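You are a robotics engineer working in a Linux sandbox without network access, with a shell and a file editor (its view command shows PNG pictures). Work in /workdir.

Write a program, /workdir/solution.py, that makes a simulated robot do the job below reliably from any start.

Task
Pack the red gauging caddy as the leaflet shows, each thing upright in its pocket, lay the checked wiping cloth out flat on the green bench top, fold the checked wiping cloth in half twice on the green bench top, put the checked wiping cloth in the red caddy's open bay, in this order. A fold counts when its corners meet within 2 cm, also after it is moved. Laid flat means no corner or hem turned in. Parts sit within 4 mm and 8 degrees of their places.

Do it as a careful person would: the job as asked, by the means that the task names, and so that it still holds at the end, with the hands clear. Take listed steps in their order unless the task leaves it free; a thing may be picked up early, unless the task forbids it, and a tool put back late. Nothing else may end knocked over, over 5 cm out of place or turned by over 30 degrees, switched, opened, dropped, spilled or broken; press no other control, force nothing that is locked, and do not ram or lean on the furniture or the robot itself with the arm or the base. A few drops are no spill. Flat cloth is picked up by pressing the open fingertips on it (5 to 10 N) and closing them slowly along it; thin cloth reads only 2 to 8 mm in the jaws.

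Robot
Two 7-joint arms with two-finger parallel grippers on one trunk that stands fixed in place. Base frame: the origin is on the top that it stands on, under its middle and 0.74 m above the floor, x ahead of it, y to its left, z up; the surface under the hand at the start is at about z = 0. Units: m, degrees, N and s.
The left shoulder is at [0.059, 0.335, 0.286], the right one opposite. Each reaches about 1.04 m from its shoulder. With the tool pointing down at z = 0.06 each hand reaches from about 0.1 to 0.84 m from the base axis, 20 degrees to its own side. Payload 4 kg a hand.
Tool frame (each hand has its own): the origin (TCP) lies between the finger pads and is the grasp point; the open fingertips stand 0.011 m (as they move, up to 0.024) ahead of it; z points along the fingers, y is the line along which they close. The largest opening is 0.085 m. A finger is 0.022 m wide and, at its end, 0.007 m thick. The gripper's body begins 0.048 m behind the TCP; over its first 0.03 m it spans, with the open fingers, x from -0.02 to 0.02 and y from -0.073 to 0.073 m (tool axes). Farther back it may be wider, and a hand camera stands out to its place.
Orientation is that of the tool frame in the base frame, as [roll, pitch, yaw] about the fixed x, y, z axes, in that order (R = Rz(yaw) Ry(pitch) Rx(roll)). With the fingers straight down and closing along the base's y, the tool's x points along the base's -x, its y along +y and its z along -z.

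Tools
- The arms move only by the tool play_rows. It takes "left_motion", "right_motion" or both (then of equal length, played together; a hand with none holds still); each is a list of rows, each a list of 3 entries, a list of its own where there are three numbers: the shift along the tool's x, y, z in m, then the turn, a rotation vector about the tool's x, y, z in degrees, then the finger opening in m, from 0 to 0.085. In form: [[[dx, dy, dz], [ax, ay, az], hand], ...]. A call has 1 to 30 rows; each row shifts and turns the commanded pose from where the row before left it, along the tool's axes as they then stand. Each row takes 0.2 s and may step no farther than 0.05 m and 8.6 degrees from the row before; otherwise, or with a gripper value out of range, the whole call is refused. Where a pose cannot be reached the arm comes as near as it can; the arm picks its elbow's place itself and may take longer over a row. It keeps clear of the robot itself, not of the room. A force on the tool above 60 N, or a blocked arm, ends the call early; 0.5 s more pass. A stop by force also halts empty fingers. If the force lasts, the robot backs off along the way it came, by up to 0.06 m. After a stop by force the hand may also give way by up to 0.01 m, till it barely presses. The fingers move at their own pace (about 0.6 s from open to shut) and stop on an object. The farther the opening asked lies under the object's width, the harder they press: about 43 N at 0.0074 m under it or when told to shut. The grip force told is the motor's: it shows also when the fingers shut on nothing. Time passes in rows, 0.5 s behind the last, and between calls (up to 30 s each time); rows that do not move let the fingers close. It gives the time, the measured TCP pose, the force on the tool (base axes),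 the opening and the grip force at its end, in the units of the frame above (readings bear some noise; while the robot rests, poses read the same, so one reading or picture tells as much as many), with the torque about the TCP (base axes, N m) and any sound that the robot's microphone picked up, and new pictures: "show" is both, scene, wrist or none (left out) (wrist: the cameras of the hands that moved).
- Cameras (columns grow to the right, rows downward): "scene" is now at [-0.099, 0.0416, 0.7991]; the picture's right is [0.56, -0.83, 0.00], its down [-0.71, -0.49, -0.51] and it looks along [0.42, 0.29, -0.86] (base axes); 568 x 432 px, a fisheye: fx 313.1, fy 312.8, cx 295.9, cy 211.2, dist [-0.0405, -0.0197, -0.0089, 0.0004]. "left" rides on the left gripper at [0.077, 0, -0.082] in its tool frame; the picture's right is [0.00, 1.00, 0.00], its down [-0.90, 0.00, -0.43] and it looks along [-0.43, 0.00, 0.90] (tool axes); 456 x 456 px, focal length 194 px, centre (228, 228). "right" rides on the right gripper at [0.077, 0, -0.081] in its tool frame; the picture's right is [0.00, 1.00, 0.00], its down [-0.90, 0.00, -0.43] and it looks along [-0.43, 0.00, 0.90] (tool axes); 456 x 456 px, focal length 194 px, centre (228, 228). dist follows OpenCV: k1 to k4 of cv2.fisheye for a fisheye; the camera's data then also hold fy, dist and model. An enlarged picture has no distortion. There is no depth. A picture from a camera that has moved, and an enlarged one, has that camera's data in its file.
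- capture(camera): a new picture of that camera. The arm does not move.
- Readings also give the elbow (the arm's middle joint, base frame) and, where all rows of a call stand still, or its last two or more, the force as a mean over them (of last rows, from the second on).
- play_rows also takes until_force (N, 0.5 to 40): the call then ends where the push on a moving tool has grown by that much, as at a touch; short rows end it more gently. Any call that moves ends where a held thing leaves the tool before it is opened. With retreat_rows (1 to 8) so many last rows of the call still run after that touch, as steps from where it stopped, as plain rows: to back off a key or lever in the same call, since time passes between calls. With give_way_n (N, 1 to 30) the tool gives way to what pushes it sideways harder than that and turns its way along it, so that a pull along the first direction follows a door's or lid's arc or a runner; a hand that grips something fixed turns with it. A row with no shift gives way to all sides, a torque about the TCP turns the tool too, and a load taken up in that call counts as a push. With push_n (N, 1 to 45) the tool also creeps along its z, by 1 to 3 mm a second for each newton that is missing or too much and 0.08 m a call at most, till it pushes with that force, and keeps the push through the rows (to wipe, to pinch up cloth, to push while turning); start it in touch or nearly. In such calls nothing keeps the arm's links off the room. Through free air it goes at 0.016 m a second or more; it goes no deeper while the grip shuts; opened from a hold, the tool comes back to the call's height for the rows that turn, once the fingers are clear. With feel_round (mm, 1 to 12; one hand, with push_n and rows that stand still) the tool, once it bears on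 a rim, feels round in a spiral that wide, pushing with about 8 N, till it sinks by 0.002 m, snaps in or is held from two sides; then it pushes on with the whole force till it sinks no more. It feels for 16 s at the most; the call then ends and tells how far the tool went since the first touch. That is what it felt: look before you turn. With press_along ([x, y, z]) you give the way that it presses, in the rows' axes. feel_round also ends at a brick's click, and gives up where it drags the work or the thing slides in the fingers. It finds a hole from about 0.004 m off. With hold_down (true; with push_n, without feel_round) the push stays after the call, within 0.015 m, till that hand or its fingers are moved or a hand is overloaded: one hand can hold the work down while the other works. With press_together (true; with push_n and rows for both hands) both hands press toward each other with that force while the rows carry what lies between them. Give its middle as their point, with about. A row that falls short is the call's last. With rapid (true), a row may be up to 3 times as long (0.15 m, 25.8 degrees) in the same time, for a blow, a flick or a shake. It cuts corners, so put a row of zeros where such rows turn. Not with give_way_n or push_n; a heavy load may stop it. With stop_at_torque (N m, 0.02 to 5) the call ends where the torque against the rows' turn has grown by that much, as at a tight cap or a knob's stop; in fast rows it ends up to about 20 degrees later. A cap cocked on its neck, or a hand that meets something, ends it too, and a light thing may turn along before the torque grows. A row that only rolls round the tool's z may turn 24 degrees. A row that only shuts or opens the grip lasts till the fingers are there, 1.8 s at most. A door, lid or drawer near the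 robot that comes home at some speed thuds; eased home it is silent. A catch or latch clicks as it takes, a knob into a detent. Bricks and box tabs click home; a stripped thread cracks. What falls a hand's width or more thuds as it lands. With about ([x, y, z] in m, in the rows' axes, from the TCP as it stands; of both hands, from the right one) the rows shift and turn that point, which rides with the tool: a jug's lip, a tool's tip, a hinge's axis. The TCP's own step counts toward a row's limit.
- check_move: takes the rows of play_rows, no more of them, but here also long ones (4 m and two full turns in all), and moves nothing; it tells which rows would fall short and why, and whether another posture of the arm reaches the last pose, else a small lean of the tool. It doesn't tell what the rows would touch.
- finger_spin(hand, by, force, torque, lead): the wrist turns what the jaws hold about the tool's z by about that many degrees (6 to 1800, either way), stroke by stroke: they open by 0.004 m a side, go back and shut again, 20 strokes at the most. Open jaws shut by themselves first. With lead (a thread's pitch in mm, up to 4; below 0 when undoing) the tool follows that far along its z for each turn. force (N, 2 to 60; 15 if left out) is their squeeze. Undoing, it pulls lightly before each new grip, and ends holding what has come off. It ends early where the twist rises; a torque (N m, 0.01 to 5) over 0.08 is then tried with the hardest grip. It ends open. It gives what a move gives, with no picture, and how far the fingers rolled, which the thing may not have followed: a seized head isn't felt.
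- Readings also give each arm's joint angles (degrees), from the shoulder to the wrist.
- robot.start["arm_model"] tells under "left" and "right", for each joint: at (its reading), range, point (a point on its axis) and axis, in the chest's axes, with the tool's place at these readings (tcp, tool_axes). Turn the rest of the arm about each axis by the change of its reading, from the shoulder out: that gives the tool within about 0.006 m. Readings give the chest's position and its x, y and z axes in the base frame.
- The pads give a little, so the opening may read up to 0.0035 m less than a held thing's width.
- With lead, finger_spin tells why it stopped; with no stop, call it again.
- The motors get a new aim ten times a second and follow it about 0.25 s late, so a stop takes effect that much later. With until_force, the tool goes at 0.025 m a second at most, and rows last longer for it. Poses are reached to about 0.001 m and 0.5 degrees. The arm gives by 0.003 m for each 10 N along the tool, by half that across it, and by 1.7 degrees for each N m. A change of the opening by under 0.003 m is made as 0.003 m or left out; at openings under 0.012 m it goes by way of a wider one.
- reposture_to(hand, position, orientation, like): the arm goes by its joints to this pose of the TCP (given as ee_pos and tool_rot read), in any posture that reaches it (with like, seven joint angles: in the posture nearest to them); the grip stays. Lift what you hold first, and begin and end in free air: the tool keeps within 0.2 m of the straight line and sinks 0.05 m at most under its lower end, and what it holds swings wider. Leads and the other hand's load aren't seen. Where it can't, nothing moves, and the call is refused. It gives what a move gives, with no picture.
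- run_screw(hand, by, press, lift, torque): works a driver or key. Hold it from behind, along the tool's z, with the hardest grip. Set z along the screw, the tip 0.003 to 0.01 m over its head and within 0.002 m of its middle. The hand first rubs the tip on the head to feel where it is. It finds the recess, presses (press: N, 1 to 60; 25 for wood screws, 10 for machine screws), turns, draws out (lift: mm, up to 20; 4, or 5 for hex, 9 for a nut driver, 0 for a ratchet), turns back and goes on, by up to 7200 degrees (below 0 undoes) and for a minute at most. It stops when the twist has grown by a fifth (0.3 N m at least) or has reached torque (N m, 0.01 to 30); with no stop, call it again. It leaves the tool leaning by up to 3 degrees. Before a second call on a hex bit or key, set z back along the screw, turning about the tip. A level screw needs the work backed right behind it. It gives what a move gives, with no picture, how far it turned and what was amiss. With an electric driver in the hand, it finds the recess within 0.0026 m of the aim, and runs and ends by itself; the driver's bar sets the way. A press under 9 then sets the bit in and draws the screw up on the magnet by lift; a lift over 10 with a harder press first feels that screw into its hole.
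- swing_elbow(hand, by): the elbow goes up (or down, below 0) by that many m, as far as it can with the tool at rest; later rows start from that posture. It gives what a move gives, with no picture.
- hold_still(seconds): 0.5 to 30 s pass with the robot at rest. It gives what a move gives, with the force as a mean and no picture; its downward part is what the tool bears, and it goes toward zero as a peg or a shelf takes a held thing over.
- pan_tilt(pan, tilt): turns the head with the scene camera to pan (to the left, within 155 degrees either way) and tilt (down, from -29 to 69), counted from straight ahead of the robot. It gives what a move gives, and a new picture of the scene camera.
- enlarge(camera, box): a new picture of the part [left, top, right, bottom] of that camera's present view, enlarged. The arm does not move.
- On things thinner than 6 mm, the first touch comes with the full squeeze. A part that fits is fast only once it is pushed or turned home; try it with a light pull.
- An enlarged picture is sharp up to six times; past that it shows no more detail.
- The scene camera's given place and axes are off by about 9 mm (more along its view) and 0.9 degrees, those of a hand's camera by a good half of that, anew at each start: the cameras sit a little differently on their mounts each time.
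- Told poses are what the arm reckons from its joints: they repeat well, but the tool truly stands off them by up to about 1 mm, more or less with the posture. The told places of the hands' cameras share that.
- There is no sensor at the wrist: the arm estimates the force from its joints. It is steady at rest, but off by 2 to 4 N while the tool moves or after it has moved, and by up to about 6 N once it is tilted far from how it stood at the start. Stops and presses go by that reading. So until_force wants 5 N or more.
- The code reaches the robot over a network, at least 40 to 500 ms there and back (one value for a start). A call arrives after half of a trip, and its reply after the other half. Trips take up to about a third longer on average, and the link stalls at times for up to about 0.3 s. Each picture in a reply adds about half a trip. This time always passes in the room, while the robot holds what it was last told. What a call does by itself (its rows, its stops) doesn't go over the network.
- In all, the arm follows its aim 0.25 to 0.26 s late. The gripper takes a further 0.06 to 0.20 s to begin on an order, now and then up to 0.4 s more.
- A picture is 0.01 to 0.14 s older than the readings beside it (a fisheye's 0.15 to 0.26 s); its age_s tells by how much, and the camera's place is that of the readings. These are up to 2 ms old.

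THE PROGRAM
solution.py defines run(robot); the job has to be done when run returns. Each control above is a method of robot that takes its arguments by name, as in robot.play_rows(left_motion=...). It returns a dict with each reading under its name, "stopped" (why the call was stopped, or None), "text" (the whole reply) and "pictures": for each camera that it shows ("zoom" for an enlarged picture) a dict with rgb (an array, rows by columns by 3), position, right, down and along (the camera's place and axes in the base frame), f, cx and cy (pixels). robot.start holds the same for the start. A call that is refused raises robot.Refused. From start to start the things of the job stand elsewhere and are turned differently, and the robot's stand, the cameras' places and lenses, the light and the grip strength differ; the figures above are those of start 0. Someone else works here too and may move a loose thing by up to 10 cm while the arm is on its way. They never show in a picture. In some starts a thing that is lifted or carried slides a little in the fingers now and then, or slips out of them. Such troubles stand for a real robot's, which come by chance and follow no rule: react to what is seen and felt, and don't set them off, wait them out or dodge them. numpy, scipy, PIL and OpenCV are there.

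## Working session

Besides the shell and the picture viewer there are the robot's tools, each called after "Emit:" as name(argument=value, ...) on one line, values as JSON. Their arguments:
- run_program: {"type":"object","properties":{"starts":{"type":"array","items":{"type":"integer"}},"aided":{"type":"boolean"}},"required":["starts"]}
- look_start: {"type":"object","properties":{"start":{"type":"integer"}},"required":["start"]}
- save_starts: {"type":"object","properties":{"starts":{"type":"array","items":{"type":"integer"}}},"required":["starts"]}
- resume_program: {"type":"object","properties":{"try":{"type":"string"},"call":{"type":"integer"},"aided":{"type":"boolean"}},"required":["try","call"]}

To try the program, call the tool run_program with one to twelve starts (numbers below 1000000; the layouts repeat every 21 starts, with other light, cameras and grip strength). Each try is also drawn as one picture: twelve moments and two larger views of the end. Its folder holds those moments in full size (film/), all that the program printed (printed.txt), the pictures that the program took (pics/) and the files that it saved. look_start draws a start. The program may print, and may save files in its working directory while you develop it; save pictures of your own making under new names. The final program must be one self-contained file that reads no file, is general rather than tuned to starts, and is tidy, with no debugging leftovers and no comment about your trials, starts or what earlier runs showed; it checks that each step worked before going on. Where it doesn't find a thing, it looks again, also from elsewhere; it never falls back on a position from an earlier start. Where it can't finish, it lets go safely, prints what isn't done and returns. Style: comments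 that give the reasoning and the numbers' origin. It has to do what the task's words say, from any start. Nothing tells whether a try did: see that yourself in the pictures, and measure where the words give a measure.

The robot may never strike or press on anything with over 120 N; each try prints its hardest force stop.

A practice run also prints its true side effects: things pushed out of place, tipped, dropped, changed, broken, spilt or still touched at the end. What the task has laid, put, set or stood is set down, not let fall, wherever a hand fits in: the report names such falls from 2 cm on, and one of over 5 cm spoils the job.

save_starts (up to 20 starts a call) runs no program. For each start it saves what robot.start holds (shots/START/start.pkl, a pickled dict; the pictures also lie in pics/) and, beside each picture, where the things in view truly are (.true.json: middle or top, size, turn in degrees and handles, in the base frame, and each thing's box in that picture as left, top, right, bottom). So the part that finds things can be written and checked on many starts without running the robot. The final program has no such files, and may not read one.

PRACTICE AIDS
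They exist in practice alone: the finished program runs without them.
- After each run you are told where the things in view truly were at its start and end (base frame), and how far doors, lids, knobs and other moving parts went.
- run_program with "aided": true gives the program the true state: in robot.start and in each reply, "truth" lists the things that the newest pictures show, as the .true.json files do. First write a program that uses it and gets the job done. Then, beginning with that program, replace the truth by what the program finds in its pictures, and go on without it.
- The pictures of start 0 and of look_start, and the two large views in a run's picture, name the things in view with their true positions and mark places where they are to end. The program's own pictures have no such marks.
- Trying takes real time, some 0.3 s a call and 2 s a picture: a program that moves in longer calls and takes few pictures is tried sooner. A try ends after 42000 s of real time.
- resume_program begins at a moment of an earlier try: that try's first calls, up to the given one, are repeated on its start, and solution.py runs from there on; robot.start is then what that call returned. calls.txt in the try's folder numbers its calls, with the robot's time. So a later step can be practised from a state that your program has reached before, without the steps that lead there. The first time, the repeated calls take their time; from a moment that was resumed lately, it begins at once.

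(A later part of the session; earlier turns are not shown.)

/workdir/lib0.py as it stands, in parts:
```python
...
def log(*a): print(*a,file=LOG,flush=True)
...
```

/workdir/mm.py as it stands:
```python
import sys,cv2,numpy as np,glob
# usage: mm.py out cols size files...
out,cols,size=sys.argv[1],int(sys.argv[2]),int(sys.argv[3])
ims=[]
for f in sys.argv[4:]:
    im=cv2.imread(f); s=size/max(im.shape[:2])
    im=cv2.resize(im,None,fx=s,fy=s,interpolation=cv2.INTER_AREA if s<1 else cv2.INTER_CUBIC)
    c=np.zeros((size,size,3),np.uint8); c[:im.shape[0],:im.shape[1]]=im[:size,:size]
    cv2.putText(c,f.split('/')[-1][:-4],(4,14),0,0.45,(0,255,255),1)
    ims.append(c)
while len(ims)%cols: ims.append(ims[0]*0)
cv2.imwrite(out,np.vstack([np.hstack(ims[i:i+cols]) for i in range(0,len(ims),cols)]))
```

Emit:
run_program(starts=[0,1,2,7,8,9,10,11], aided=true)

```text
start 0: the program ran to its end; ended at 164 s after 88 calls; force stops 0; side effects: none; picture: runs/011_start0/film.png
truly, at the start (base frame, m): dip bottle middle [0.298, 0.128, 0.048], turned -137.0 degrees; dip bottle middle [0.243, 0.079, 0.048], turned -117.0 degrees; dip tape middle [0.052, 0.214, 0.032], turned -108.0 degrees; water paste tub middle [0.218, -0.088, 0.026], turned 87.0 degrees; fuel paste tub middle [0.141, 0.153, 0.029], turned -145.0 degrees; dip weight middle [0.173, 0.233, 0.044], turned -79.0 degrees; safety torch middle [0.194, 0.035, 0.048], turned 150.0 degrees; cased thermometer middle [0.117, -0.018, 0.072], turned -135.0 degrees; checked wiping cloth middle [0.543, 0.629, 0.004], its own corners [[0.499, 0.669, 0.002], [0.331, 0.567, 0.014], [0.634, 0.62, 0.002], [0.751, 0.679, 0.001]], 69% lying open; green bench top top [0.403, 0.304, 0.0], turned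 -135.0 degrees; red caddy's open bay top [0.218, 0.425, 0.004], turned -135.0 degrees; leaflet middle [0.519, 0.106, 0.133], turned -142.0 degrees; gauging caddy middle [0.269, 0.375, 0.019], turned -135.0 degrees
truly, at the end (base frame, m): dip bottle middle [0.298, 0.128, 0.048], turned -137.0 degrees; dip bottle middle [0.243, 0.079, 0.048], turned -117.0 degrees; dip tape middle [0.052, 0.214, 0.032], turned -108.0 degrees; water paste tub middle [0.218, -0.088, 0.026], turned 87.0 degrees; fuel paste tub middle [0.141, 0.153, 0.029], turned -145.0 degrees; dip weight middle [0.173, 0.233, 0.044], turned -79.0 degrees; safety torch middle [0.194, 0.035, 0.048], turned 150.0 degrees; cased thermometer middle [0.117, -0.018, 0.072], turned -135.0 degrees; checked wiping cloth middle [0.21, 0.427, 0.01], its own corners [[0.218, 0.545, 0.01], [0.213, 0.523, 0.022], [0.232, 0.523, 0.02], [0.228, 0.531, 0.013]], 26% lying open; green bench top top [0.403, 0.304, 0.0], turned -135.0 degrees; red caddy's open bay top [0.218, 0.425, 0.004], turned -135.0 degrees; gauging caddy middle [0.269, 0.375, 0.019], turned -135.0 degrees; leaflet middle [0.519, 0.106, 0.133], turned -142.0 degrees

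start 1: the program ran to its end; ended at 211 s after 106 calls; force stops 0; side effects: none; picture: runs/011_start1/film.png
truly, at the start (base frame, m): dip bottle middle [0.311, 0.118, 0.048], turned -59.0 degrees; dip bottle middle [0.179, -0.044, 0.048], turned -111.0 degrees; dip tape middle [0.153, 0.183, 0.032], turned 154.0 degrees; water paste tub middle [0.243, 0.081, 0.026], turned 42.0 degrees; fuel paste tub middle [0.04, 0.237, 0.029], turned -153.0 degrees; dip weight middle [0.225, 0.148, 0.044], turned -175.0 degrees; safety torch middle [0.179, 0.099, 0.048], turned 155.0 degrees; cased thermometer middle [0.117, -0.018, 0.072], turned -135.0 degrees; checked wiping cloth middle [0.512, 0.63, 0.004], its own corners [[0.464, 0.663, 0.002], [0.312, 0.537, 0.014], [0.604, 0.635, 0.002], [0.711, 0.711, 0.001]], 69% lying open; green bench top top [0.403, 0.304, 0.0], turned -135.0 degrees; red caddy's open bay top [0.218, 0.425, 0.004], turned -135.0 degrees; leaflet middle [0.533, 0.13, 0.133], turned -134.0 degrees; gauging caddy middle [0.269, 0.375, 0.019], turned -135.0 degrees
truly, at the end (base frame, m): dip bottle middle [0.311, 0.118, 0.048], turned -59.0 degrees; dip bottle middle [0.179, -0.044, 0.048], turned -111.0 degrees; dip tape middle [0.153, 0.183, 0.032], turned 154.0 degrees; water paste tub middle [0.243, 0.081, 0.026], turned 42.0 degrees; fuel paste tub middle [0.04, 0.237, 0.029], turned -153.0 degrees; dip weight middle [0.225, 0.148, 0.044], turned -175.0 degrees; safety torch middle [0.179, 0.099, 0.048], turned 155.0 degrees; cased thermometer middle [0.117, -0.018, 0.072], turned -135.0 degrees; checked wiping cloth middle [0.638, 0.73, 0.008], its own corners [[0.582, 0.912, 0.002], [0.55, 0.738, 0.03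], [0.583, 0.683, 0.012], [0.786, 0.671, 0.001]], 42% lying open; green bench top top [0.403, 0.304, 0.0], turned -135.0 degrees; red caddy's open bay top [0.218, 0.425, 0.004], turned -135.0 degrees; gauging caddy middle [0.269, 0.375, 0.019], turned -135.0 degrees; leaflet middle [0.533, 0.13, 0.133], turned -134.0 degrees

start 2: the program ran to its end; ended at 185 s after 91 calls; force stops 0; side effects: none; picture: runs/011_start2/film.png
truly, at the start (base frame, m): dip bottle middle [0.305, 0.135, 0.048], turned -130.0 degrees; dip bottle middle [0.101, 0.233, 0.048], turned -79.0 degrees; dip tape middle [0.121, 0.073, 0.032], turned 85.0 degrees; water paste tub middle [0.2, 0.139, 0.026], turned 61.0 degrees; fuel paste tub middle [0.194, 0.004, 0.029], turned -86.0 degrees; dip weight middle [0.23, 0.082, 0.044], turned 33.0 degrees; safety torch middle [0.261, -0.026, 0.048], turned 18.0 degrees; cased thermometer middle [0.117, -0.018, 0.072], turned -135.0 degrees; checked wiping cloth middle [0.519, 0.596, 0.004], its own corners [[0.47, 0.629, 0.002], [0.317, 0.506, 0.014], [0.61, 0.599, 0.002], [0.719, 0.673, 0.001]], 69% lying open; green bench top top [0.403, 0.304, 0.0], turned -135.0 degrees; red caddy's open bay top [0.218, 0.425, 0.004], turned -135.0 degrees; leaflet middle [0.489, 0.114, 0.133], turned -136.0 degrees; gauging caddy middle [0.269, 0.375, 0.019], turned -135.0 degrees
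truly, at the end (base frame, m): dip bottle middle [0.305, 0.135, 0.048], turned -130.0 degrees; dip bottle middle [0.101, 0.233, 0.048], turned -79.0 degrees; dip tape middle [0.121, 0.073, 0.032], turned 85.0 degrees; water paste tub middle [0.2, 0.139, 0.026], turned 61.0 degrees; fuel paste tub middle [0.194, 0.004, 0.029], turned -86.0 degrees; dip weight middle [0.23, 0.082, 0.044], turned 33.0 degrees; safety torch middle [0.261, -0.026, 0.048], turned 18.0 degrees; cased thermometer middle [0.117, -0.018, 0.072], turned -135.0 degrees; checked wiping cloth middle [0.199, 0.412, 0.014], its own corners [[0.227, 0.506, 0.005], [0.226, 0.521, 0.012], [0.244, 0.514, 0.005], [0.234, 0.493, 0.007]], 24% lying open; green bench top top [0.403, 0.304, 0.0], turned -135.0 degrees; red caddy's open bay top [0.218, 0.425, 0.004], turned -135.0 degrees; gauging caddy middle [0.269, 0.375, 0.019], turned -135.0 degrees; leaflet middle [0.489, 0.114, 0.133], turned -136.0 degrees

start 7: the program ran to its end; ended at 206 s after 97 calls; force stops 0; side effects: none; picture: runs/011_start7/film.png
truly, at the start (base frame, m): dip bottle middle [0.259, -0.035, 0.048], turned -109.0 degrees; dip bottle middle [0.255, 0.146, 0.048], turned -64.0 degrees; dip tape middle [0.148, 0.112, 0.032], turned 62.0 degrees; water paste tub middle [0.146, 0.254, 0.026], turned 67.0 degrees; fuel paste tub middle [0.168, -0.101, 0.029], turned 146.0 degrees; dip weight middle [0.194, 0.207, 0.044], turned -14.0 degrees; safety torch middle [0.089, 0.192, 0.048], turned 79.0 degrees; cased thermometer middle [0.117, -0.018, 0.072], turned -135.0 degrees; checked wiping cloth middle [0.55, 0.611, 0.004], its own corners [[0.509, 0.653, 0.002], [0.335, 0.559, 0.014],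 [0.64, 0.598, 0.002], [0.76, 0.651, 0.001]], 70% lying open; green bench top top [0.403, 0.304, 0.0], turned -135.0 degrees; red caddy's open bay top [0.218, 0.425, 0.004], turned -135.0 degrees; leaflet middle [0.484, 0.115, 0.133], turned -130.0 degrees; gauging caddy middle [0.269, 0.375, 0.019], turned -135.0 degrees
truly, at the end (base frame, m): dip bottle middle [0.259, -0.035, 0.048], turned -109.0 degrees; dip bottle middle [0.255, 0.146, 0.048], turned -64.0 degrees; dip tape middle [0.148, 0.112, 0.032], turned 62.0 degrees; water paste tub middle [0.146, 0.254, 0.026], turned 67.0 degrees; fuel paste tub middle [0.168, -0.101, 0.029], turned 146.0 degrees; dip weight middle [0.194, 0.207, 0.044], turned -14.0 degrees; safety torch middle [0.089, 0.192, 0.048], turned 79.0 degrees; cased thermometer middle [0.117, -0.018, 0.072], turned -135.0 degrees; checked wiping cloth middle [0.219, 0.427, 0.022], its own corners [[0.144, 0.432, 0.012], [0.146, 0.444, 0.015], [0.158, 0.452, 0.005], [0.283, 0.42, 0.006]], 24% lying open; green bench top top [0.403, 0.304, 0.0], turned -135.0 degrees; red caddy's open bay top [0.218, 0.425, 0.004], turned -135.0 degrees; gauging caddy middle [0.269, 0.375, 0.019], turned -135.0 degrees; leaflet middle [0.484, 0.115, 0.133], turned -130.0 degrees

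start 8: the program ran to its end; ended at 174 s after 88 calls; force stops 0; side effects: none; picture: runs/011_start8/film.png
truly, at the start (base frame, m): dip bottle middle [0.221, -0.088, 0.048], turned 107.0 degrees; dip bottle middle [0.236, 0.177, 0.048], turned -45.0 degrees; dip tape middle [0.093, 0.098, 0.032], turned -76.0 degrees; water paste tub middle [0.053, 0.197, 0.026], turned 164.0 degrees; fuel paste tub middle [0.167, 0.083, 0.029], turned 156.0 degrees; dip weight middle [0.187, 0.143, 0.044], turned -135.0 degrees; safety torch middle [0.299, 0.118, 0.048], turned 141.0 degrees; cased thermometer middle [0.117, -0.018, 0.072], turned -135.0 degrees; checked wiping cloth middle [0.547, 0.611, 0.004], its own corners [[0.497, 0.641, 0.002], [0.351, 0.508, 0.014], [0.639, 0.62, 0.002], [0.742, 0.7, 0.001]], 70% lying open; green bench top top [0.403, 0.304, 0.0], turned -135.0 degrees; red caddy's open bay top [0.218, 0.425, 0.004], turned -135.0 degrees; leaflet middle [0.462, 0.079, 0.133], turned -138.0 degrees; gauging caddy middle [0.269, 0.375, 0.019], turned -135.0 degrees
truly, at the end (base frame, m): dip bottle middle [0.221, -0.088, 0.048], turned 107.0 degrees; dip bottle middle [0.236, 0.177, 0.048], turned -45.0 degrees; dip tape middle [0.093, 0.098, 0.032], turned -76.0 degrees; water paste tub middle [0.053, 0.197, 0.026], turned 164.0 degrees; fuel paste tub middle [0.167, 0.083, 0.029], turned 156.0 degrees; dip weight middle [0.187, 0.143, 0.044], turned -135.0 degrees; safety torch middle [0.299, 0.118, 0.048], turned 141.0 degrees; cased thermometer middle [0.117, -0.018, 0.072], turned -135.0 degrees; checked wiping cloth middle [0.225, 0.46, 0.022], its own corners [[0.247, 0.577, 0.044], [0.145, 0.398, 0.005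], [0.189, 0.525, 0.014], [0.277, 0.535, 0.056]], 28% lying open; green bench top top [0.403, 0.304, 0.0], turned -135.0 degrees; red caddy's open bay top [0.218, 0.425, 0.004], turned -135.0 degrees; leaflet middle [0.462, 0.079, 0.133], turned -138.0 degrees; gauging caddy middle [0.269, 0.375, 0.019], turned -135.0 degrees

start 9: the program ran to its end; ended at 195 s after 102 calls; force stops 0; side effects: none; picture: runs/011_start9/film.png
truly, at the start (base frame, m): dip bottle middle [0.007, 0.202, 0.048], turned -155.0 degrees; dip bottle middle [0.208, -0.056, 0.048], turned -107.0 degrees; dip tape middle [0.125, 0.231, 0.032], turned -72.0 degrees; water paste tub middle [0.319, 0.081, 0.026], turned 177.0 degrees; fuel paste tub middle [0.17, 0.057, 0.029], turned 134.0 degrees; dip weight middle [0.199, 0.149, 0.044], turned -12.0 degrees; safety torch middle [0.236, 0.208, 0.048], turned -141.0 degrees; cased thermometer middle [0.117, -0.018, 0.072], turned -135.0 degrees; checked wiping cloth middle [0.549, 0.588, 0.004], its own corners [[0.504, 0.626, 0.002], [0.34, 0.516, 0.014], [0.641, 0.584, 0.002], [0.755, 0.648, 0.001]], 69% lying open; green bench top top [0.403, 0.304, 0.0], turned -135.0 degrees; leaflet middle [0.598, 0.18, 0.133], turned -131.0 degrees; gauging caddy middle [0.269, 0.375, 0.019], turned -135.0 degrees
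truly, at the end (base frame, m): dip bottle middle [0.007, 0.202, 0.048], turned -155.0 degrees; dip bottle middle [0.208, -0.056, 0.048], turned -107.0 degrees; dip tape middle [0.125, 0.231, 0.032], turned -72.0 degrees; water paste tub middle [0.319, 0.081, 0.026], turned 177.0 degrees; fuel paste tub middle [0.17, 0.057, 0.029], turned 134.0 degrees; dip weight middle [0.199, 0.149, 0.044], turned -12.0 degrees; safety torch middle [0.236, 0.208, 0.048], turned -141.0 degrees; cased thermometer middle [0.117, -0.018, 0.072], turned -135.0 degrees; checked wiping cloth middle [0.195, 0.44, 0.014], its own corners [[0.242, 0.535, 0.008], [0.219, 0.495, 0.01], [0.206, 0.536, 0.005], [0.23, 0.514, 0.008]], 20% lying open; green bench top top [0.403, 0.304, 0.0], turned -135.0 degrees; red caddy's open bay top [0.218, 0.425, 0.004], turned -135.0 degrees; gauging caddy middle [0.269, 0.375, 0.019], turned -135.0 degrees; leaflet middle [0.598, 0.18, 0.133], turned -131.0 degrees

start 10: the program ran to its end; ended at 168 s after 89 calls; force stops 0; side effects: none; picture: runs/011_start10/film.png
truly, at the start (base frame, m): dip bottle middle [0.269, 0.095, 0.048], turned -19.0 degrees; dip bottle middle [0.373, 0.004, 0.048], turned 37.0 degrees; dip tape middle [0.277, -0.058, 0.032], turned -68.0 degrees; water paste tub middle [0.203, -0.002, 0.026], turned -106.0 degrees; fuel paste tub middle [-0.005, 0.275, 0.029], turned -99.0 degrees; dip weight middle [0.139, 0.119, 0.044], turned -71.0 degrees; safety torch middle [0.228, 0.157, 0.048], turned -1.0 degrees; cased thermometer middle [0.117, -0.018, 0.072], turned -135.0 degrees; checked wiping cloth middle [0.543, 0.649, 0.004], its own corners [[0.5, 0.689, 0.002], [0.33, 0.588, 0.014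], [0.634, 0.639, 0.002], [0.752, 0.697, 0.001]], 69% lying open; green bench top top [0.403, 0.304, 0.0], turned -135.0 degrees; red caddy's open bay top [0.218, 0.425, 0.004], turned -135.0 degrees; leaflet middle [0.549, 0.217, 0.133], turned -139.0 degrees; gauging caddy middle [0.269, 0.375, 0.019], turned -135.0 degrees
truly, at the end (base frame, m): dip bottle middle [0.269, 0.095, 0.048], turned -19.0 degrees; dip tape middle [0.277, -0.058, 0.032], turned -68.0 degrees; water paste tub middle [0.203, -0.002, 0.026], turned -106.0 degrees; fuel paste tub middle [-0.005, 0.275, 0.029], turned -99.0 degrees; dip weight middle [0.139, 0.119, 0.044], turned -71.0 degrees; safety torch middle [0.228, 0.157, 0.048], turned -1.0 degrees; cased thermometer middle [0.117, -0.018, 0.072], turned -135.0 degrees; checked wiping cloth middle [0.539, 0.756, 0.013], its own corners [[0.539, 0.874, 0.004], [0.439, 0.72, 0.005], [0.621, 0.708, 0.025], [0.537, 0.832, 0.018]], 28% lying open; green bench top top [0.403, 0.304, 0.0], turned -135.0 degrees; red caddy's open bay top [0.218, 0.425, 0.004], turned -135.0 degrees; gauging caddy middle [0.269, 0.375, 0.019], turned -135.0 degrees; leaflet middle [0.549, 0.217, 0.133], turned -139.0 degrees

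start 11: the program ran to its end; ended at 210 s after 107 calls; force stops 0; side effects: none; picture: runs/011_start11/film.png
truly, at the start (base frame, m): dip bottle middle [0.293, 0.136, 0.048], turned 113.0 degrees; dip bottle middle [0.033, 0.1, 0.048], turned -54.0 degrees; dip tape middle [0.269, 0.01, 0.032], turned 86.0 degrees; water paste tub middle [0.119, 0.221, 0.026], turned -74.0 degrees; fuel paste tub middle [0.194, 0.11, 0.029], turned 120.0 degrees; dip weight middle [0.218, 0.171, 0.044], turned 165.0 degrees; safety torch middle [0.227, -0.073, 0.048], turned 21.0 degrees; cased thermometer middle [0.117, -0.018, 0.072], turned -135.0 degrees; checked wiping cloth middle [0.553, 0.616, 0.004], its own corners [[0.51, 0.656, 0.002], [0.341, 0.554, 0.014], [0.644, 0.607, 0.002], [0.761, 0.666, 0.001]], 69% lying open; green bench top top [0.403, 0.304, 0.0], turned -135.0 degrees; red caddy's open bay top [0.218, 0.425, 0.004], turned -135.0 degrees; leaflet middle [0.563, 0.16, 0.133], turned -132.0 degrees; gauging caddy middle [0.269, 0.375, 0.019], turned -135.0 degrees
truly, at the end (base frame, m): dip bottle middle [0.293, 0.136, 0.048], turned 113.0 degrees; dip bottle middle [0.033, 0.1, 0.048], turned -54.0 degrees; dip tape middle [0.269, 0.01, 0.032], turned 86.0 degrees; water paste tub middle [0.119, 0.221, 0.026], turned -74.0 degrees; fuel paste tub middle [0.194, 0.11, 0.029], turned 120.0 degrees; dip weight middle [0.218, 0.171, 0.044], turned 165.0 degrees; safety torch middle [0.227, -0.073, 0.048], turned 21.0 degrees; cased thermometer middle [0.117, -0.018, 0.072], turned -135.0 degrees; checked wiping cloth middle [0.186, 0.445, 0.023], its own corners [[0.221, 0.506, 0.005], [0.204, 0.361, 0.039], [0.188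, 0.451, 0.008], [0.134, 0.477, 0.006]], 16% lying open; green bench top top [0.403, 0.304, 0.0], turned -135.0 degrees; red caddy's open bay top [0.218, 0.425, 0.004], turned -135.0 degrees; gauging caddy middle [0.269, 0.375, 0.019], turned -135.0 degrees; leaflet middle [0.563, 0.16, 0.133], turned -132.0 degrees
```

```bash
cd /workdir; cat > lg.sh <<'E'
# lg.sh batch pattern starts...
b=$1; p=$2; shift 2
for s in "$@"; do echo "== $s"; grep -E "$p" runs/${b}_start$s/log.txt | sed 's/t=[0-9]* real=[0-9]* //' | cut -c1-110; done
E
bash lg.sh 011 '^(TRY|FLAP|FLAT|F1|F2|SP|down|BAY|STOP|left|  spine)' 0 1 2 7 8 9 10 11; ls runs/011_start0
```

```text
== 0
TRY 2 (12, 14, 32) z 42 mv 1 turn -41 True
FLAP 2 err -101,0,3 open 0.89
TRY 0 (12, 14, 32) z 42 mv 0 turn -72 True
FLAP 0 err 66,-20,16 open 0.99
FLAT m 781,48,0 th -24 short -3,1,-4,1 z 16,1,1,1
F1a 2-1:-46,1,5 0.61 0.024
F1b 2-1:-26,-7,20 3-0:-36,8,19 0.52 0.02
F1i 2-1:-26,-8,20 3-0:-25,5,19 0.52 0.02
F1j 2-1:-15,-6,13 3-0:-24,6,19 0.53 0.019
F2 3-0:-5,-14,8 2-0:-18,-12,18 1-0:-22,-5,19 0.25 0.035
F2i 3-0:-5,-15,4 2-0:10,-23,13 1-0:-1,-9,17 0.25 0.034
  spine grab touch 3.3 -> 5.2
SP 3-0:-5,-14,5 2-0:8,-25,14 1-0:-6,-15,19 0.23 0.033
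down 3-0:-3,-17,14 2-0:-6,-25,21 1-0:-19,-12,22 0.24 0.039
BAY 3-0:-3,-17,13 2-0:-6,-25,20 1-0:-19,-12,22 0.26 0.031
== 1
TRY 2 (12, 14, 32) z 41 mv 3 turn -41 True
FLAP 2 err -28,-48,16 open 0.78
TRY 0 (12, 14, 32) z 3 mv 0 turn -55 False
TRY 0 (12, 12, 30) z 41 mv 0 turn -49 True
FLAP 0 err 55,2,1 open 0.85
FLAT m 882,73,0 th -9 short 27,44,-1,30 z 1,4,14,1
F1a 2-1:-304,36,19 0.84 0.019
left SHORT at [0.7227 0.6345 0.0793] err [-0.0203 -0.0023  0.0481] q [-24.8, 81.0, 0.1, 2.2, -0.2, 96.5, -16.2
left SHORT at [0.7295 0.6355 0.048 ] err [ 0.1542 -0.193   0.016 ] q [-24.6, 83.8, 2.5, 1.3, -2.6, 94.1, -16.6
left SHORT at [0.7278 0.6344 0.0848] err [-0.0017 -0.0011 -0.0132] q [-24.4, 80.8, 11.4, 1.4, -11.2, 96.6, -16
F1b 2-1:-304,36,19 3-0:-294,-28,1 0.84 0.019
F1i 2-1:-304,22,18 3-0:-290,-38,1 0.85 0.018
F1j 2-1:-277,53,16 3-0:-292,-33,1 0.81 0.026
left SHORT at [0.6691 0.7332 0.0689] err [-0.0455 -0.0334  0.0384] q [-33.6, 82.4, -8.4, 1.1, 8.5, 96.3, 87.3]
left SHORT at [0.6708 0.7352 0.0673] err [-0.0438 -0.0314 -0.0027] q [-33.7, 82.5, -8.3, 1.2, 8.4, 95.6, 87.4]
F1c 2-1:-277,53,16 3-0:-292,-33,1 0.81 0.026
left SHORT at [0.669  0.7337 0.1013] err [ 0.1539  0.0934 -0.1687] q [-33.5, 79.3, -0.8, 2.1, 1.2, 97.4, 87.4]
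F2 3-0:12,-294,1 2-0:-152,-185,14 1-0:-151,-104,30 0.43 0.039
F2i 3-0:1,-316,1 2-0:-147,-176,12 1-0:-137,-112,30 0.42 0.04
  spine grab touch -0.2 -> 0.0
SP 3-0:1,-316,1 2-0:-147,-176,12 1-0:-137,-112,30 0.42 0.04
down 3-0:-26,-315,1 2-0:-161,-163,12 1-0:-146,-100,30 0.42 0.04
BAY 3-0:-26,-315,1 2-0:-161,-163,12 1-0:-146,-100,30 0.42 0.04
== 2
TRY 2 (12, 14, 32) z 41 mv 0 turn -41 True
FLAP 2 err -105,-7,1 open 0.9
TRY 0 (12, 14, 32) z 42 mv 0 turn -73 False
TRY 0 (12, 12, 30) z 41 mv 0 turn -69 True
FLAP 0 err 36,6,15 open 1.0
FLAT m 759,51,0 th -11 short -4,1,-6,-1 z 15,1,1,1
F1a 2-1:-28,3,20 0.6 0.023
F1b 2-1:-5,-2,12 3-0:-30,9,19 0.52 0.019
F1i 2-1:-7,-1,13 3-0:-15,7,13 0.52 0.016
F2 3-0:-5,-14,3 2-0:12,-17,12 1-0:-8,-11,31 0.25 0.031
F2i 3-0:-6,-13,3 2-0:14,-18,10 1-0:3,-15,23 0.26 0.032
  spine grab touch 3.9 -> 6.7
SP 3-0:-7,-12,3 2-0:11,-20,10 1-0:-1,-17,22 0.22 0.035
down 3-0:-5,-15,7 2-0:14,-8,5 1-0:6,8,14 0.23 0.045
BAY 3-0:-4,-14,7 2-0:18,-6,5 1-0:10,11,12 0.24 0.054
== 7
TRY 2 (12, 14, 32) z 41 mv 2 turn -41 True
FLAP 2 err -49,-31,14 open 0.88
TRY 0 (12, 14, 32) z 41 mv 0 turn -72 True
FLAP 0 err 26,9,14 open 0.97
FLAT m 779,63,0 th -3 short -1,3,-6,5 z 14,1,13,1
F1a 2-1:-19,3,19 0.58 0.029
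F1b 2-1:-76,-13,4 3-0:-65,3,10 0.51 0.026
F1i 2-1:-78,-24,5 3-0:-50,-1,18 0.51 0.032
F1c 2-1:-78,-24,5 3-0:-50,-1,18 0.51 0.032
F2 3-0:-12,-47,17 2-0:22,-101,12 1-0:-214,36,1 0.34 0.042
F2i 3-0:-11,-50,17 2-0:37,-77,1 1-0:-204,37,1 0.36 0.039
  spine grab touch 2.1 -> 2.1
SP 3-0:-10,-54,17 2-0:31,-84,2 1-0:-212,23,1 0.33 0.031
down 3-0:89,-106,7 2-0:23,5,5 1-0:11,-1,20 0.24 0.05
BAY 3-0:90,-107,6 2-0:24,4,5 1-0:10,7,15 0.24 0.055
== 8
TRY 2 (12, 14, 32) z 50 mv 3 turn -41 True
FLAP 2 err -58,-14,25 open 0.77
TRY 0 (12, 14, 32) z 38 mv 0 turn -56 True
FLAP 0 err -2,33,8 open 0.87
FLAT m 835,49,0 th -11 short 20,39,6,22 z 8,4,24,1
F1a 2-1:-37,46,40 0.46 0.04
F1b 2-1:-55,28,30 3-0:-35,1,13 0.41 0.032
F1i 2-1:-60,16,29 3-0:-39,-5,15 0.4 0.031
F1j 2-1:15,49,1 3-0:-45,-5,13 0.41 0.029
F2 3-0:-2,-47,9 2-0:-86,-5,4 1-0:-216,-24,5 0.33 0.039
F2i 3-0:-3,-50,8 2-0:-77,-8,22 1-0:-224,-22,2 0.32 0.037
  spine grab touch 2.4 -> 2.9
SP 3-0:-3,-49,8 2-0:-79,-4,11 1-0:-235,-26,1 0.31 0.036
down 3-0:-8,-49,55 2-0:-79,4,16 1-0:-199,-53,5 0.28 0.061
BAY 3-0:-8,-51,56 2-0:-78,4,14 1-0:-199,-54,5 0.28 0.061
== 9
TRY 2 (12, 14, 32) z 51 mv 2 turn -42 True
FLAP 2 err -38,-32,29 open 0.77
TRY 0 (12, 14, 32) z 56 mv 0 turn -54 False
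TRY 0 (12, 12, 30) z 56 mv 1 turn -51 True
FLAP 0 err 7,22,4 open 0.87
FLAT m 845,44,0 th -18 short 16,50,-4,27 z 4,3,31,1
F1a 2-1:-31,100,10 0.48 0.027
F1b 2-1:-11,95,13 3-0:-33,0,18 0.45 0.023
F1i 2-1:-15,95,12 3-0:-22,-3,14 0.46 0.022
left SHORT at [0.7024 0.6808 0.0702] err [-0.0293 -0.0152  0.0397] q [-28.2, 81.3, 21.6, 2.6, -21.4, 95.8, -87
left SHORT at [0.7059 0.683  0.0608] err [-0.0258 -0.013  -0.0092] q [-28.5, 82.5, 22.2, 1.4, -22.2, 95.2, -87
F1c 2-1:-17,96,5 3-0:-21,-4,14 0.46 0.02
left SHORT at [0.7044 0.6817 0.0905] err [ 0.2287  0.0195 -0.1795] q [-28.3, 79.9, 24.9, 1.8, -24.9, 96.9, -87
F2 3-0:-8,-12,5 2-0:-85,-2,13 1-0:-27,-19,6 0.21 0.043
F2i 3-0:-13,-7,5 2-0:-81,29,9 1-0:-33,-6,6 0.21 0.034
  spine grab touch 6.8 -> 8.1
SP 3-0:-12,-9,5 2-0:-84,17,8 1-0:-33,-12,6 0.19 0.037
down 3-0:-23,-6,9 2-0:-31,31,6 1-0:-45,-11,10 0.19 0.049
BAY 3-0:-23,-6,8 2-0:-25,26,5 1-0:-45,-12,10 0.2 0.047
== 10
TRY 2 (12, 14, 32) z 41 mv 2 turn -41 True
FLAP 2 err -63,-8,15 open 0.78
TRY 0 (12, 14, 32) z 36 mv 0 turn -55 True
STOP stopped in row 13 (left hand): the held thing left the tool; the commanded pose is now the measured one
left SHORT at [0.568 0.774 0.099] err [-0.014  -0.0228  0.067 ] q [-44.8, 61.9, -11.4, 43.1, 10.4, 75.4, 85.8]
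FLAP 0 err -38,37,5 open 0.83
FLAT m 810,54,0 th -16 short 25,55,-4,26 z 5,5,14,1
F1a 2-1:-305,52,15 0.86 0.015
F1b 2-1:-254,-84,15 3-0:-57,18,10 0.55 0.031
F1i 2-1:-235,-112,15 3-0:-50,12,4 0.54 0.034
F1j 2-1:-231,-115,15 3-0:-50,13,4 0.54 0.034
F2 3-0:-42,-2,18 2-0:-155,-96,21 1-0:-163,69,5 0.27 0.06
F2i 3-0:-40,-8,18 2-0:-143,-116,28 1-0:-172,57,5 0.28 0.052
  spine grab touch 0.3 -> 0.0
SP 3-0:-40,-8,18 2-0:-143,-116,28 1-0:-172,57,5 0.28 0.052
down 3-0:-31,-28,18 2-0:-59,-175,25 1-0:-180,-38,5 0.28 0.057
BAY 3-0:-31,-28,18 2-0:-59,-175,25 1-0:-180,-38,5 0.28 0.057
== 11
TRY 2 (12, 14, 32) z 38 mv 3 turn -42 False
TRY 2 (12, 12, 30) z 41 mv 1 turn -41 True
FLAP 2 err -49,-35,20 open 0.73
TRY 0 (12, 14, 32) z 44 mv 0 turn -55 True
FLAP 0 err 7,27,1 open 0.85
FLAT m 837,51,0 th -13 short 14,49,-6,30 z 1,3,19,1
F1a 2-1:-313,44,13 0.87 0.015
F1b 2-1:-234,-86,18 3-0:-52,13,9 0.52 0.031
F1i 2-1:-216,-112,17 3-0:-42,7,14 0.51 0.032
F1j 2-1:-213,-113,18 3-0:-42,7,14 0.5 0.032
left SHORT at [0.6815 0.7127 0.0693] err [-0.0264 -0.0163  0.0388] q [-31.8, 82.6, -22.3, 1.2, 22.3, 96.1, 89.
left SHORT at [0.6844 0.7149 0.0602] err [-0.0235 -0.0141 -0.0098] q [-31.9, 83.2, -22.2, 1.5, 22.3, 94.8, 89.
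F1c 2-1:-209,-118,18 3-0:-42,8,14 0.51 0.028
left SHORT at [0.6838 0.7139 0.0898] err [ 0.1981  0.0428 -0.1802] q [-31.8, 81.0, -19.2, 1.1, 19.2, 96.8, 89.
F2 3-0:-39,-15,15 2-0:-126,-130,15 1-0:-201,54,3 0.27 0.053
F2i 3-0:-36,-19,15 2-0:-119,-142,10 1-0:-209,26,4 0.29 0.051
  spine grab touch 3.2 -> 4.4
SP 3-0:-46,39,16 2-0:-95,-110,39 1-0:-106,-73,2 0.26 0.048
down 3-0:-82,41,5 2-0:-60,-18,8 1-0:-112,-89,41 0.16 0.064
BAY 3-0:-82,41,6 2-0:-62,-16,8 1-0:-115,-91,39 0.16 0.062
calls.txt
data.jsonl
film
film.png
log.txt
pics
printed.txt
solution.py
top_013_start.png
top_025_slid.png
top_047_flap2.png
top_068_flap0.png
top_084_f1a.png
top_112_f1.png
top_136_f2.png
top_164_bay.png
```

```bash
cd /workdir && python3 mm.py /tmp/a.png 4 380 runs/011_start0/top_*.png runs/011_start{1,8,9,11}/top_*flap2.png; python3 mm.py /tmp/b.png 4 380 $(ls runs/011_start0/pics/*zoom.png | while read f; do python3 - $f <<'E'
import json,sys
j=json.load(open(sys.argv[1][:-4]+'.json'))
p=j.get('position') or j['camera']['position']
if p[1]<0.25: print(sys.argv[1])
E
done)
```

```text
(no output)
```

View /tmp/a.png

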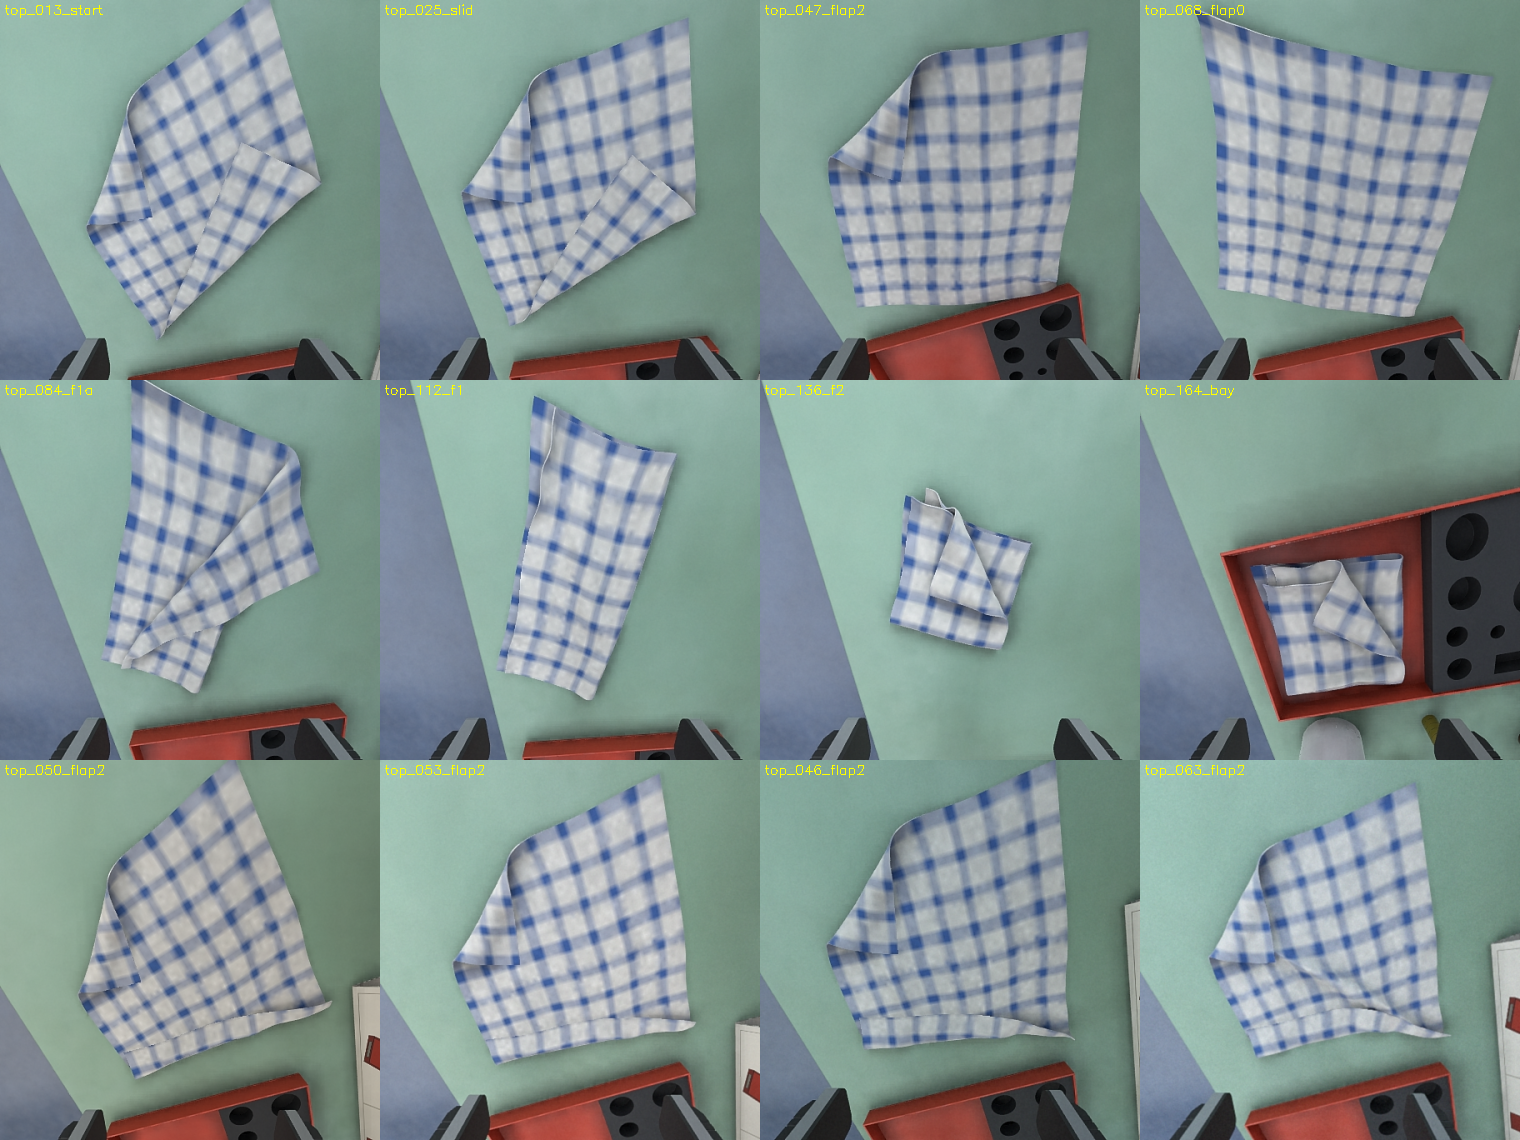

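View /tmp/b.png

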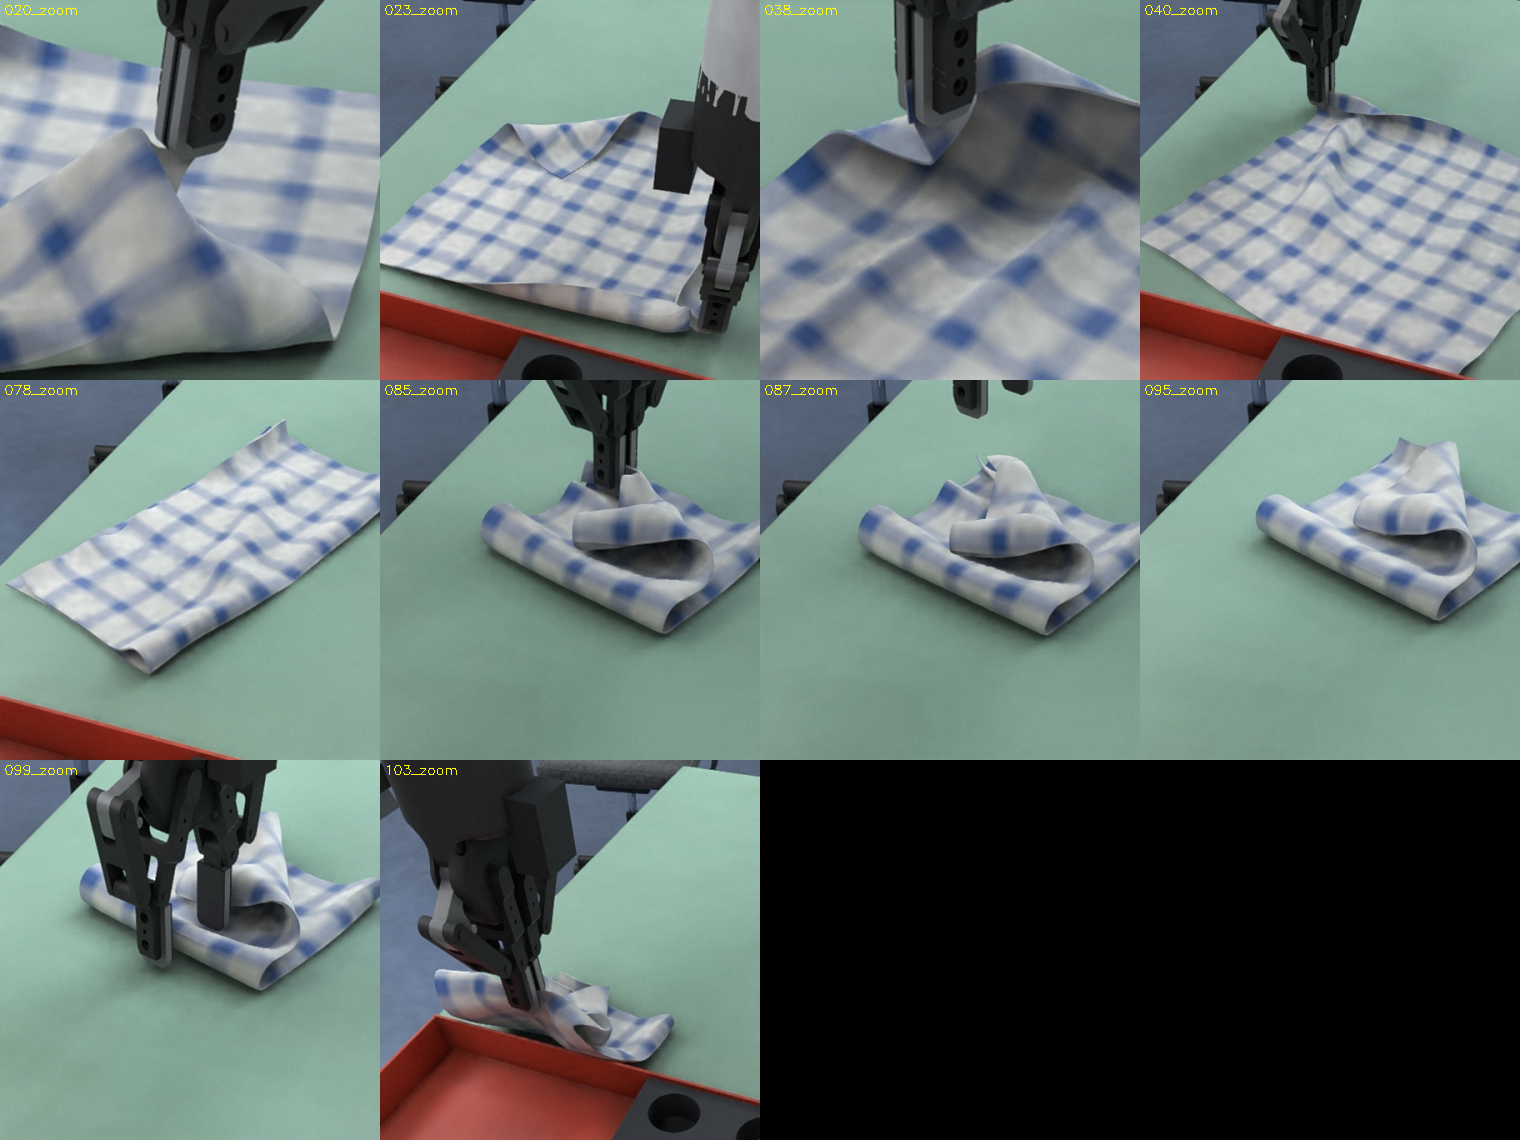

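```bash
cd /workdir
for s in 0 2 7; do echo == $s; sed -n '/^FLAT/,/^F2 /p' runs/011_start$s/log.txt | grep -v "^F[12]\|grab" | sed 's/t=[0-9]* real=[0-9]* //' | cut -c1-100; done
```

```text
== 0
FLAT m 781,48,0 th -24 short -3,1,-4,1 z 16,1,1,1
end     w=2.3 980,132,14 695,260,1 675,216,5 768,-61,1 0.61 0.021
let go  w=40.3 980,132,14 696,260,1 677,218,5 768,-61,1 0.61 0.024
end     w=2.3 996,148,6 695,255,1 691,228,20 972,110,4 0.52 0.021
ironed  w=70.4 1003,169,5 696,255,1 693,228,20 989,148,19 0.52 0.02
ironed  w=70.7 1005,166,5 704,269,1 703,253,13 989,146,19 0.53 0.019
end     w=4.0 992,168,8 950,179,8 955,168,13 982,155,11 0.24 0.038
== 2
FLAT m 759,51,0 th -11 short -4,1,-6,-1 z 15,1,1,1
end     w=2.3 933,177,15 625,229,1 620,197,3 781,-54,1 0.6 0.023
let go  w=40.3 933,177,15 625,229,1 617,202,20 781,-54,1 0.6 0.023
end     w=2.3 943,195,4 625,226,1 626,219,12 930,153,2 0.51 0.018
ironed  w=69.9 943,185,3 628,228,1 628,221,13 934,172,13 0.52 0.016
end     w=5.5 930,183,1 887,183,18 897,181,20 921,170,3 0.24 0.031
== 7
FLAT m 779,63,0 th -3 short -1,3,-6,5 z 14,1,13,1
end     w=2.3 938,194,10 625,221,1 622,190,3 768,-44,1 0.58 0.032
let go  w=40.5 938,194,10 624,221,1 619,202,19 767,-46,1 0.58 0.029
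end     w=2.3 953,225,10 640,216,1 648,139,4 939,168,6 0.51 0.025
ironed  w=70.4 946,260,10 636,215,1 656,136,5 945,211,18 0.51 0.032
end     w=8.5 921,270,10 703,263,1 923,168,38 916,219,11 0.33 0.043
```

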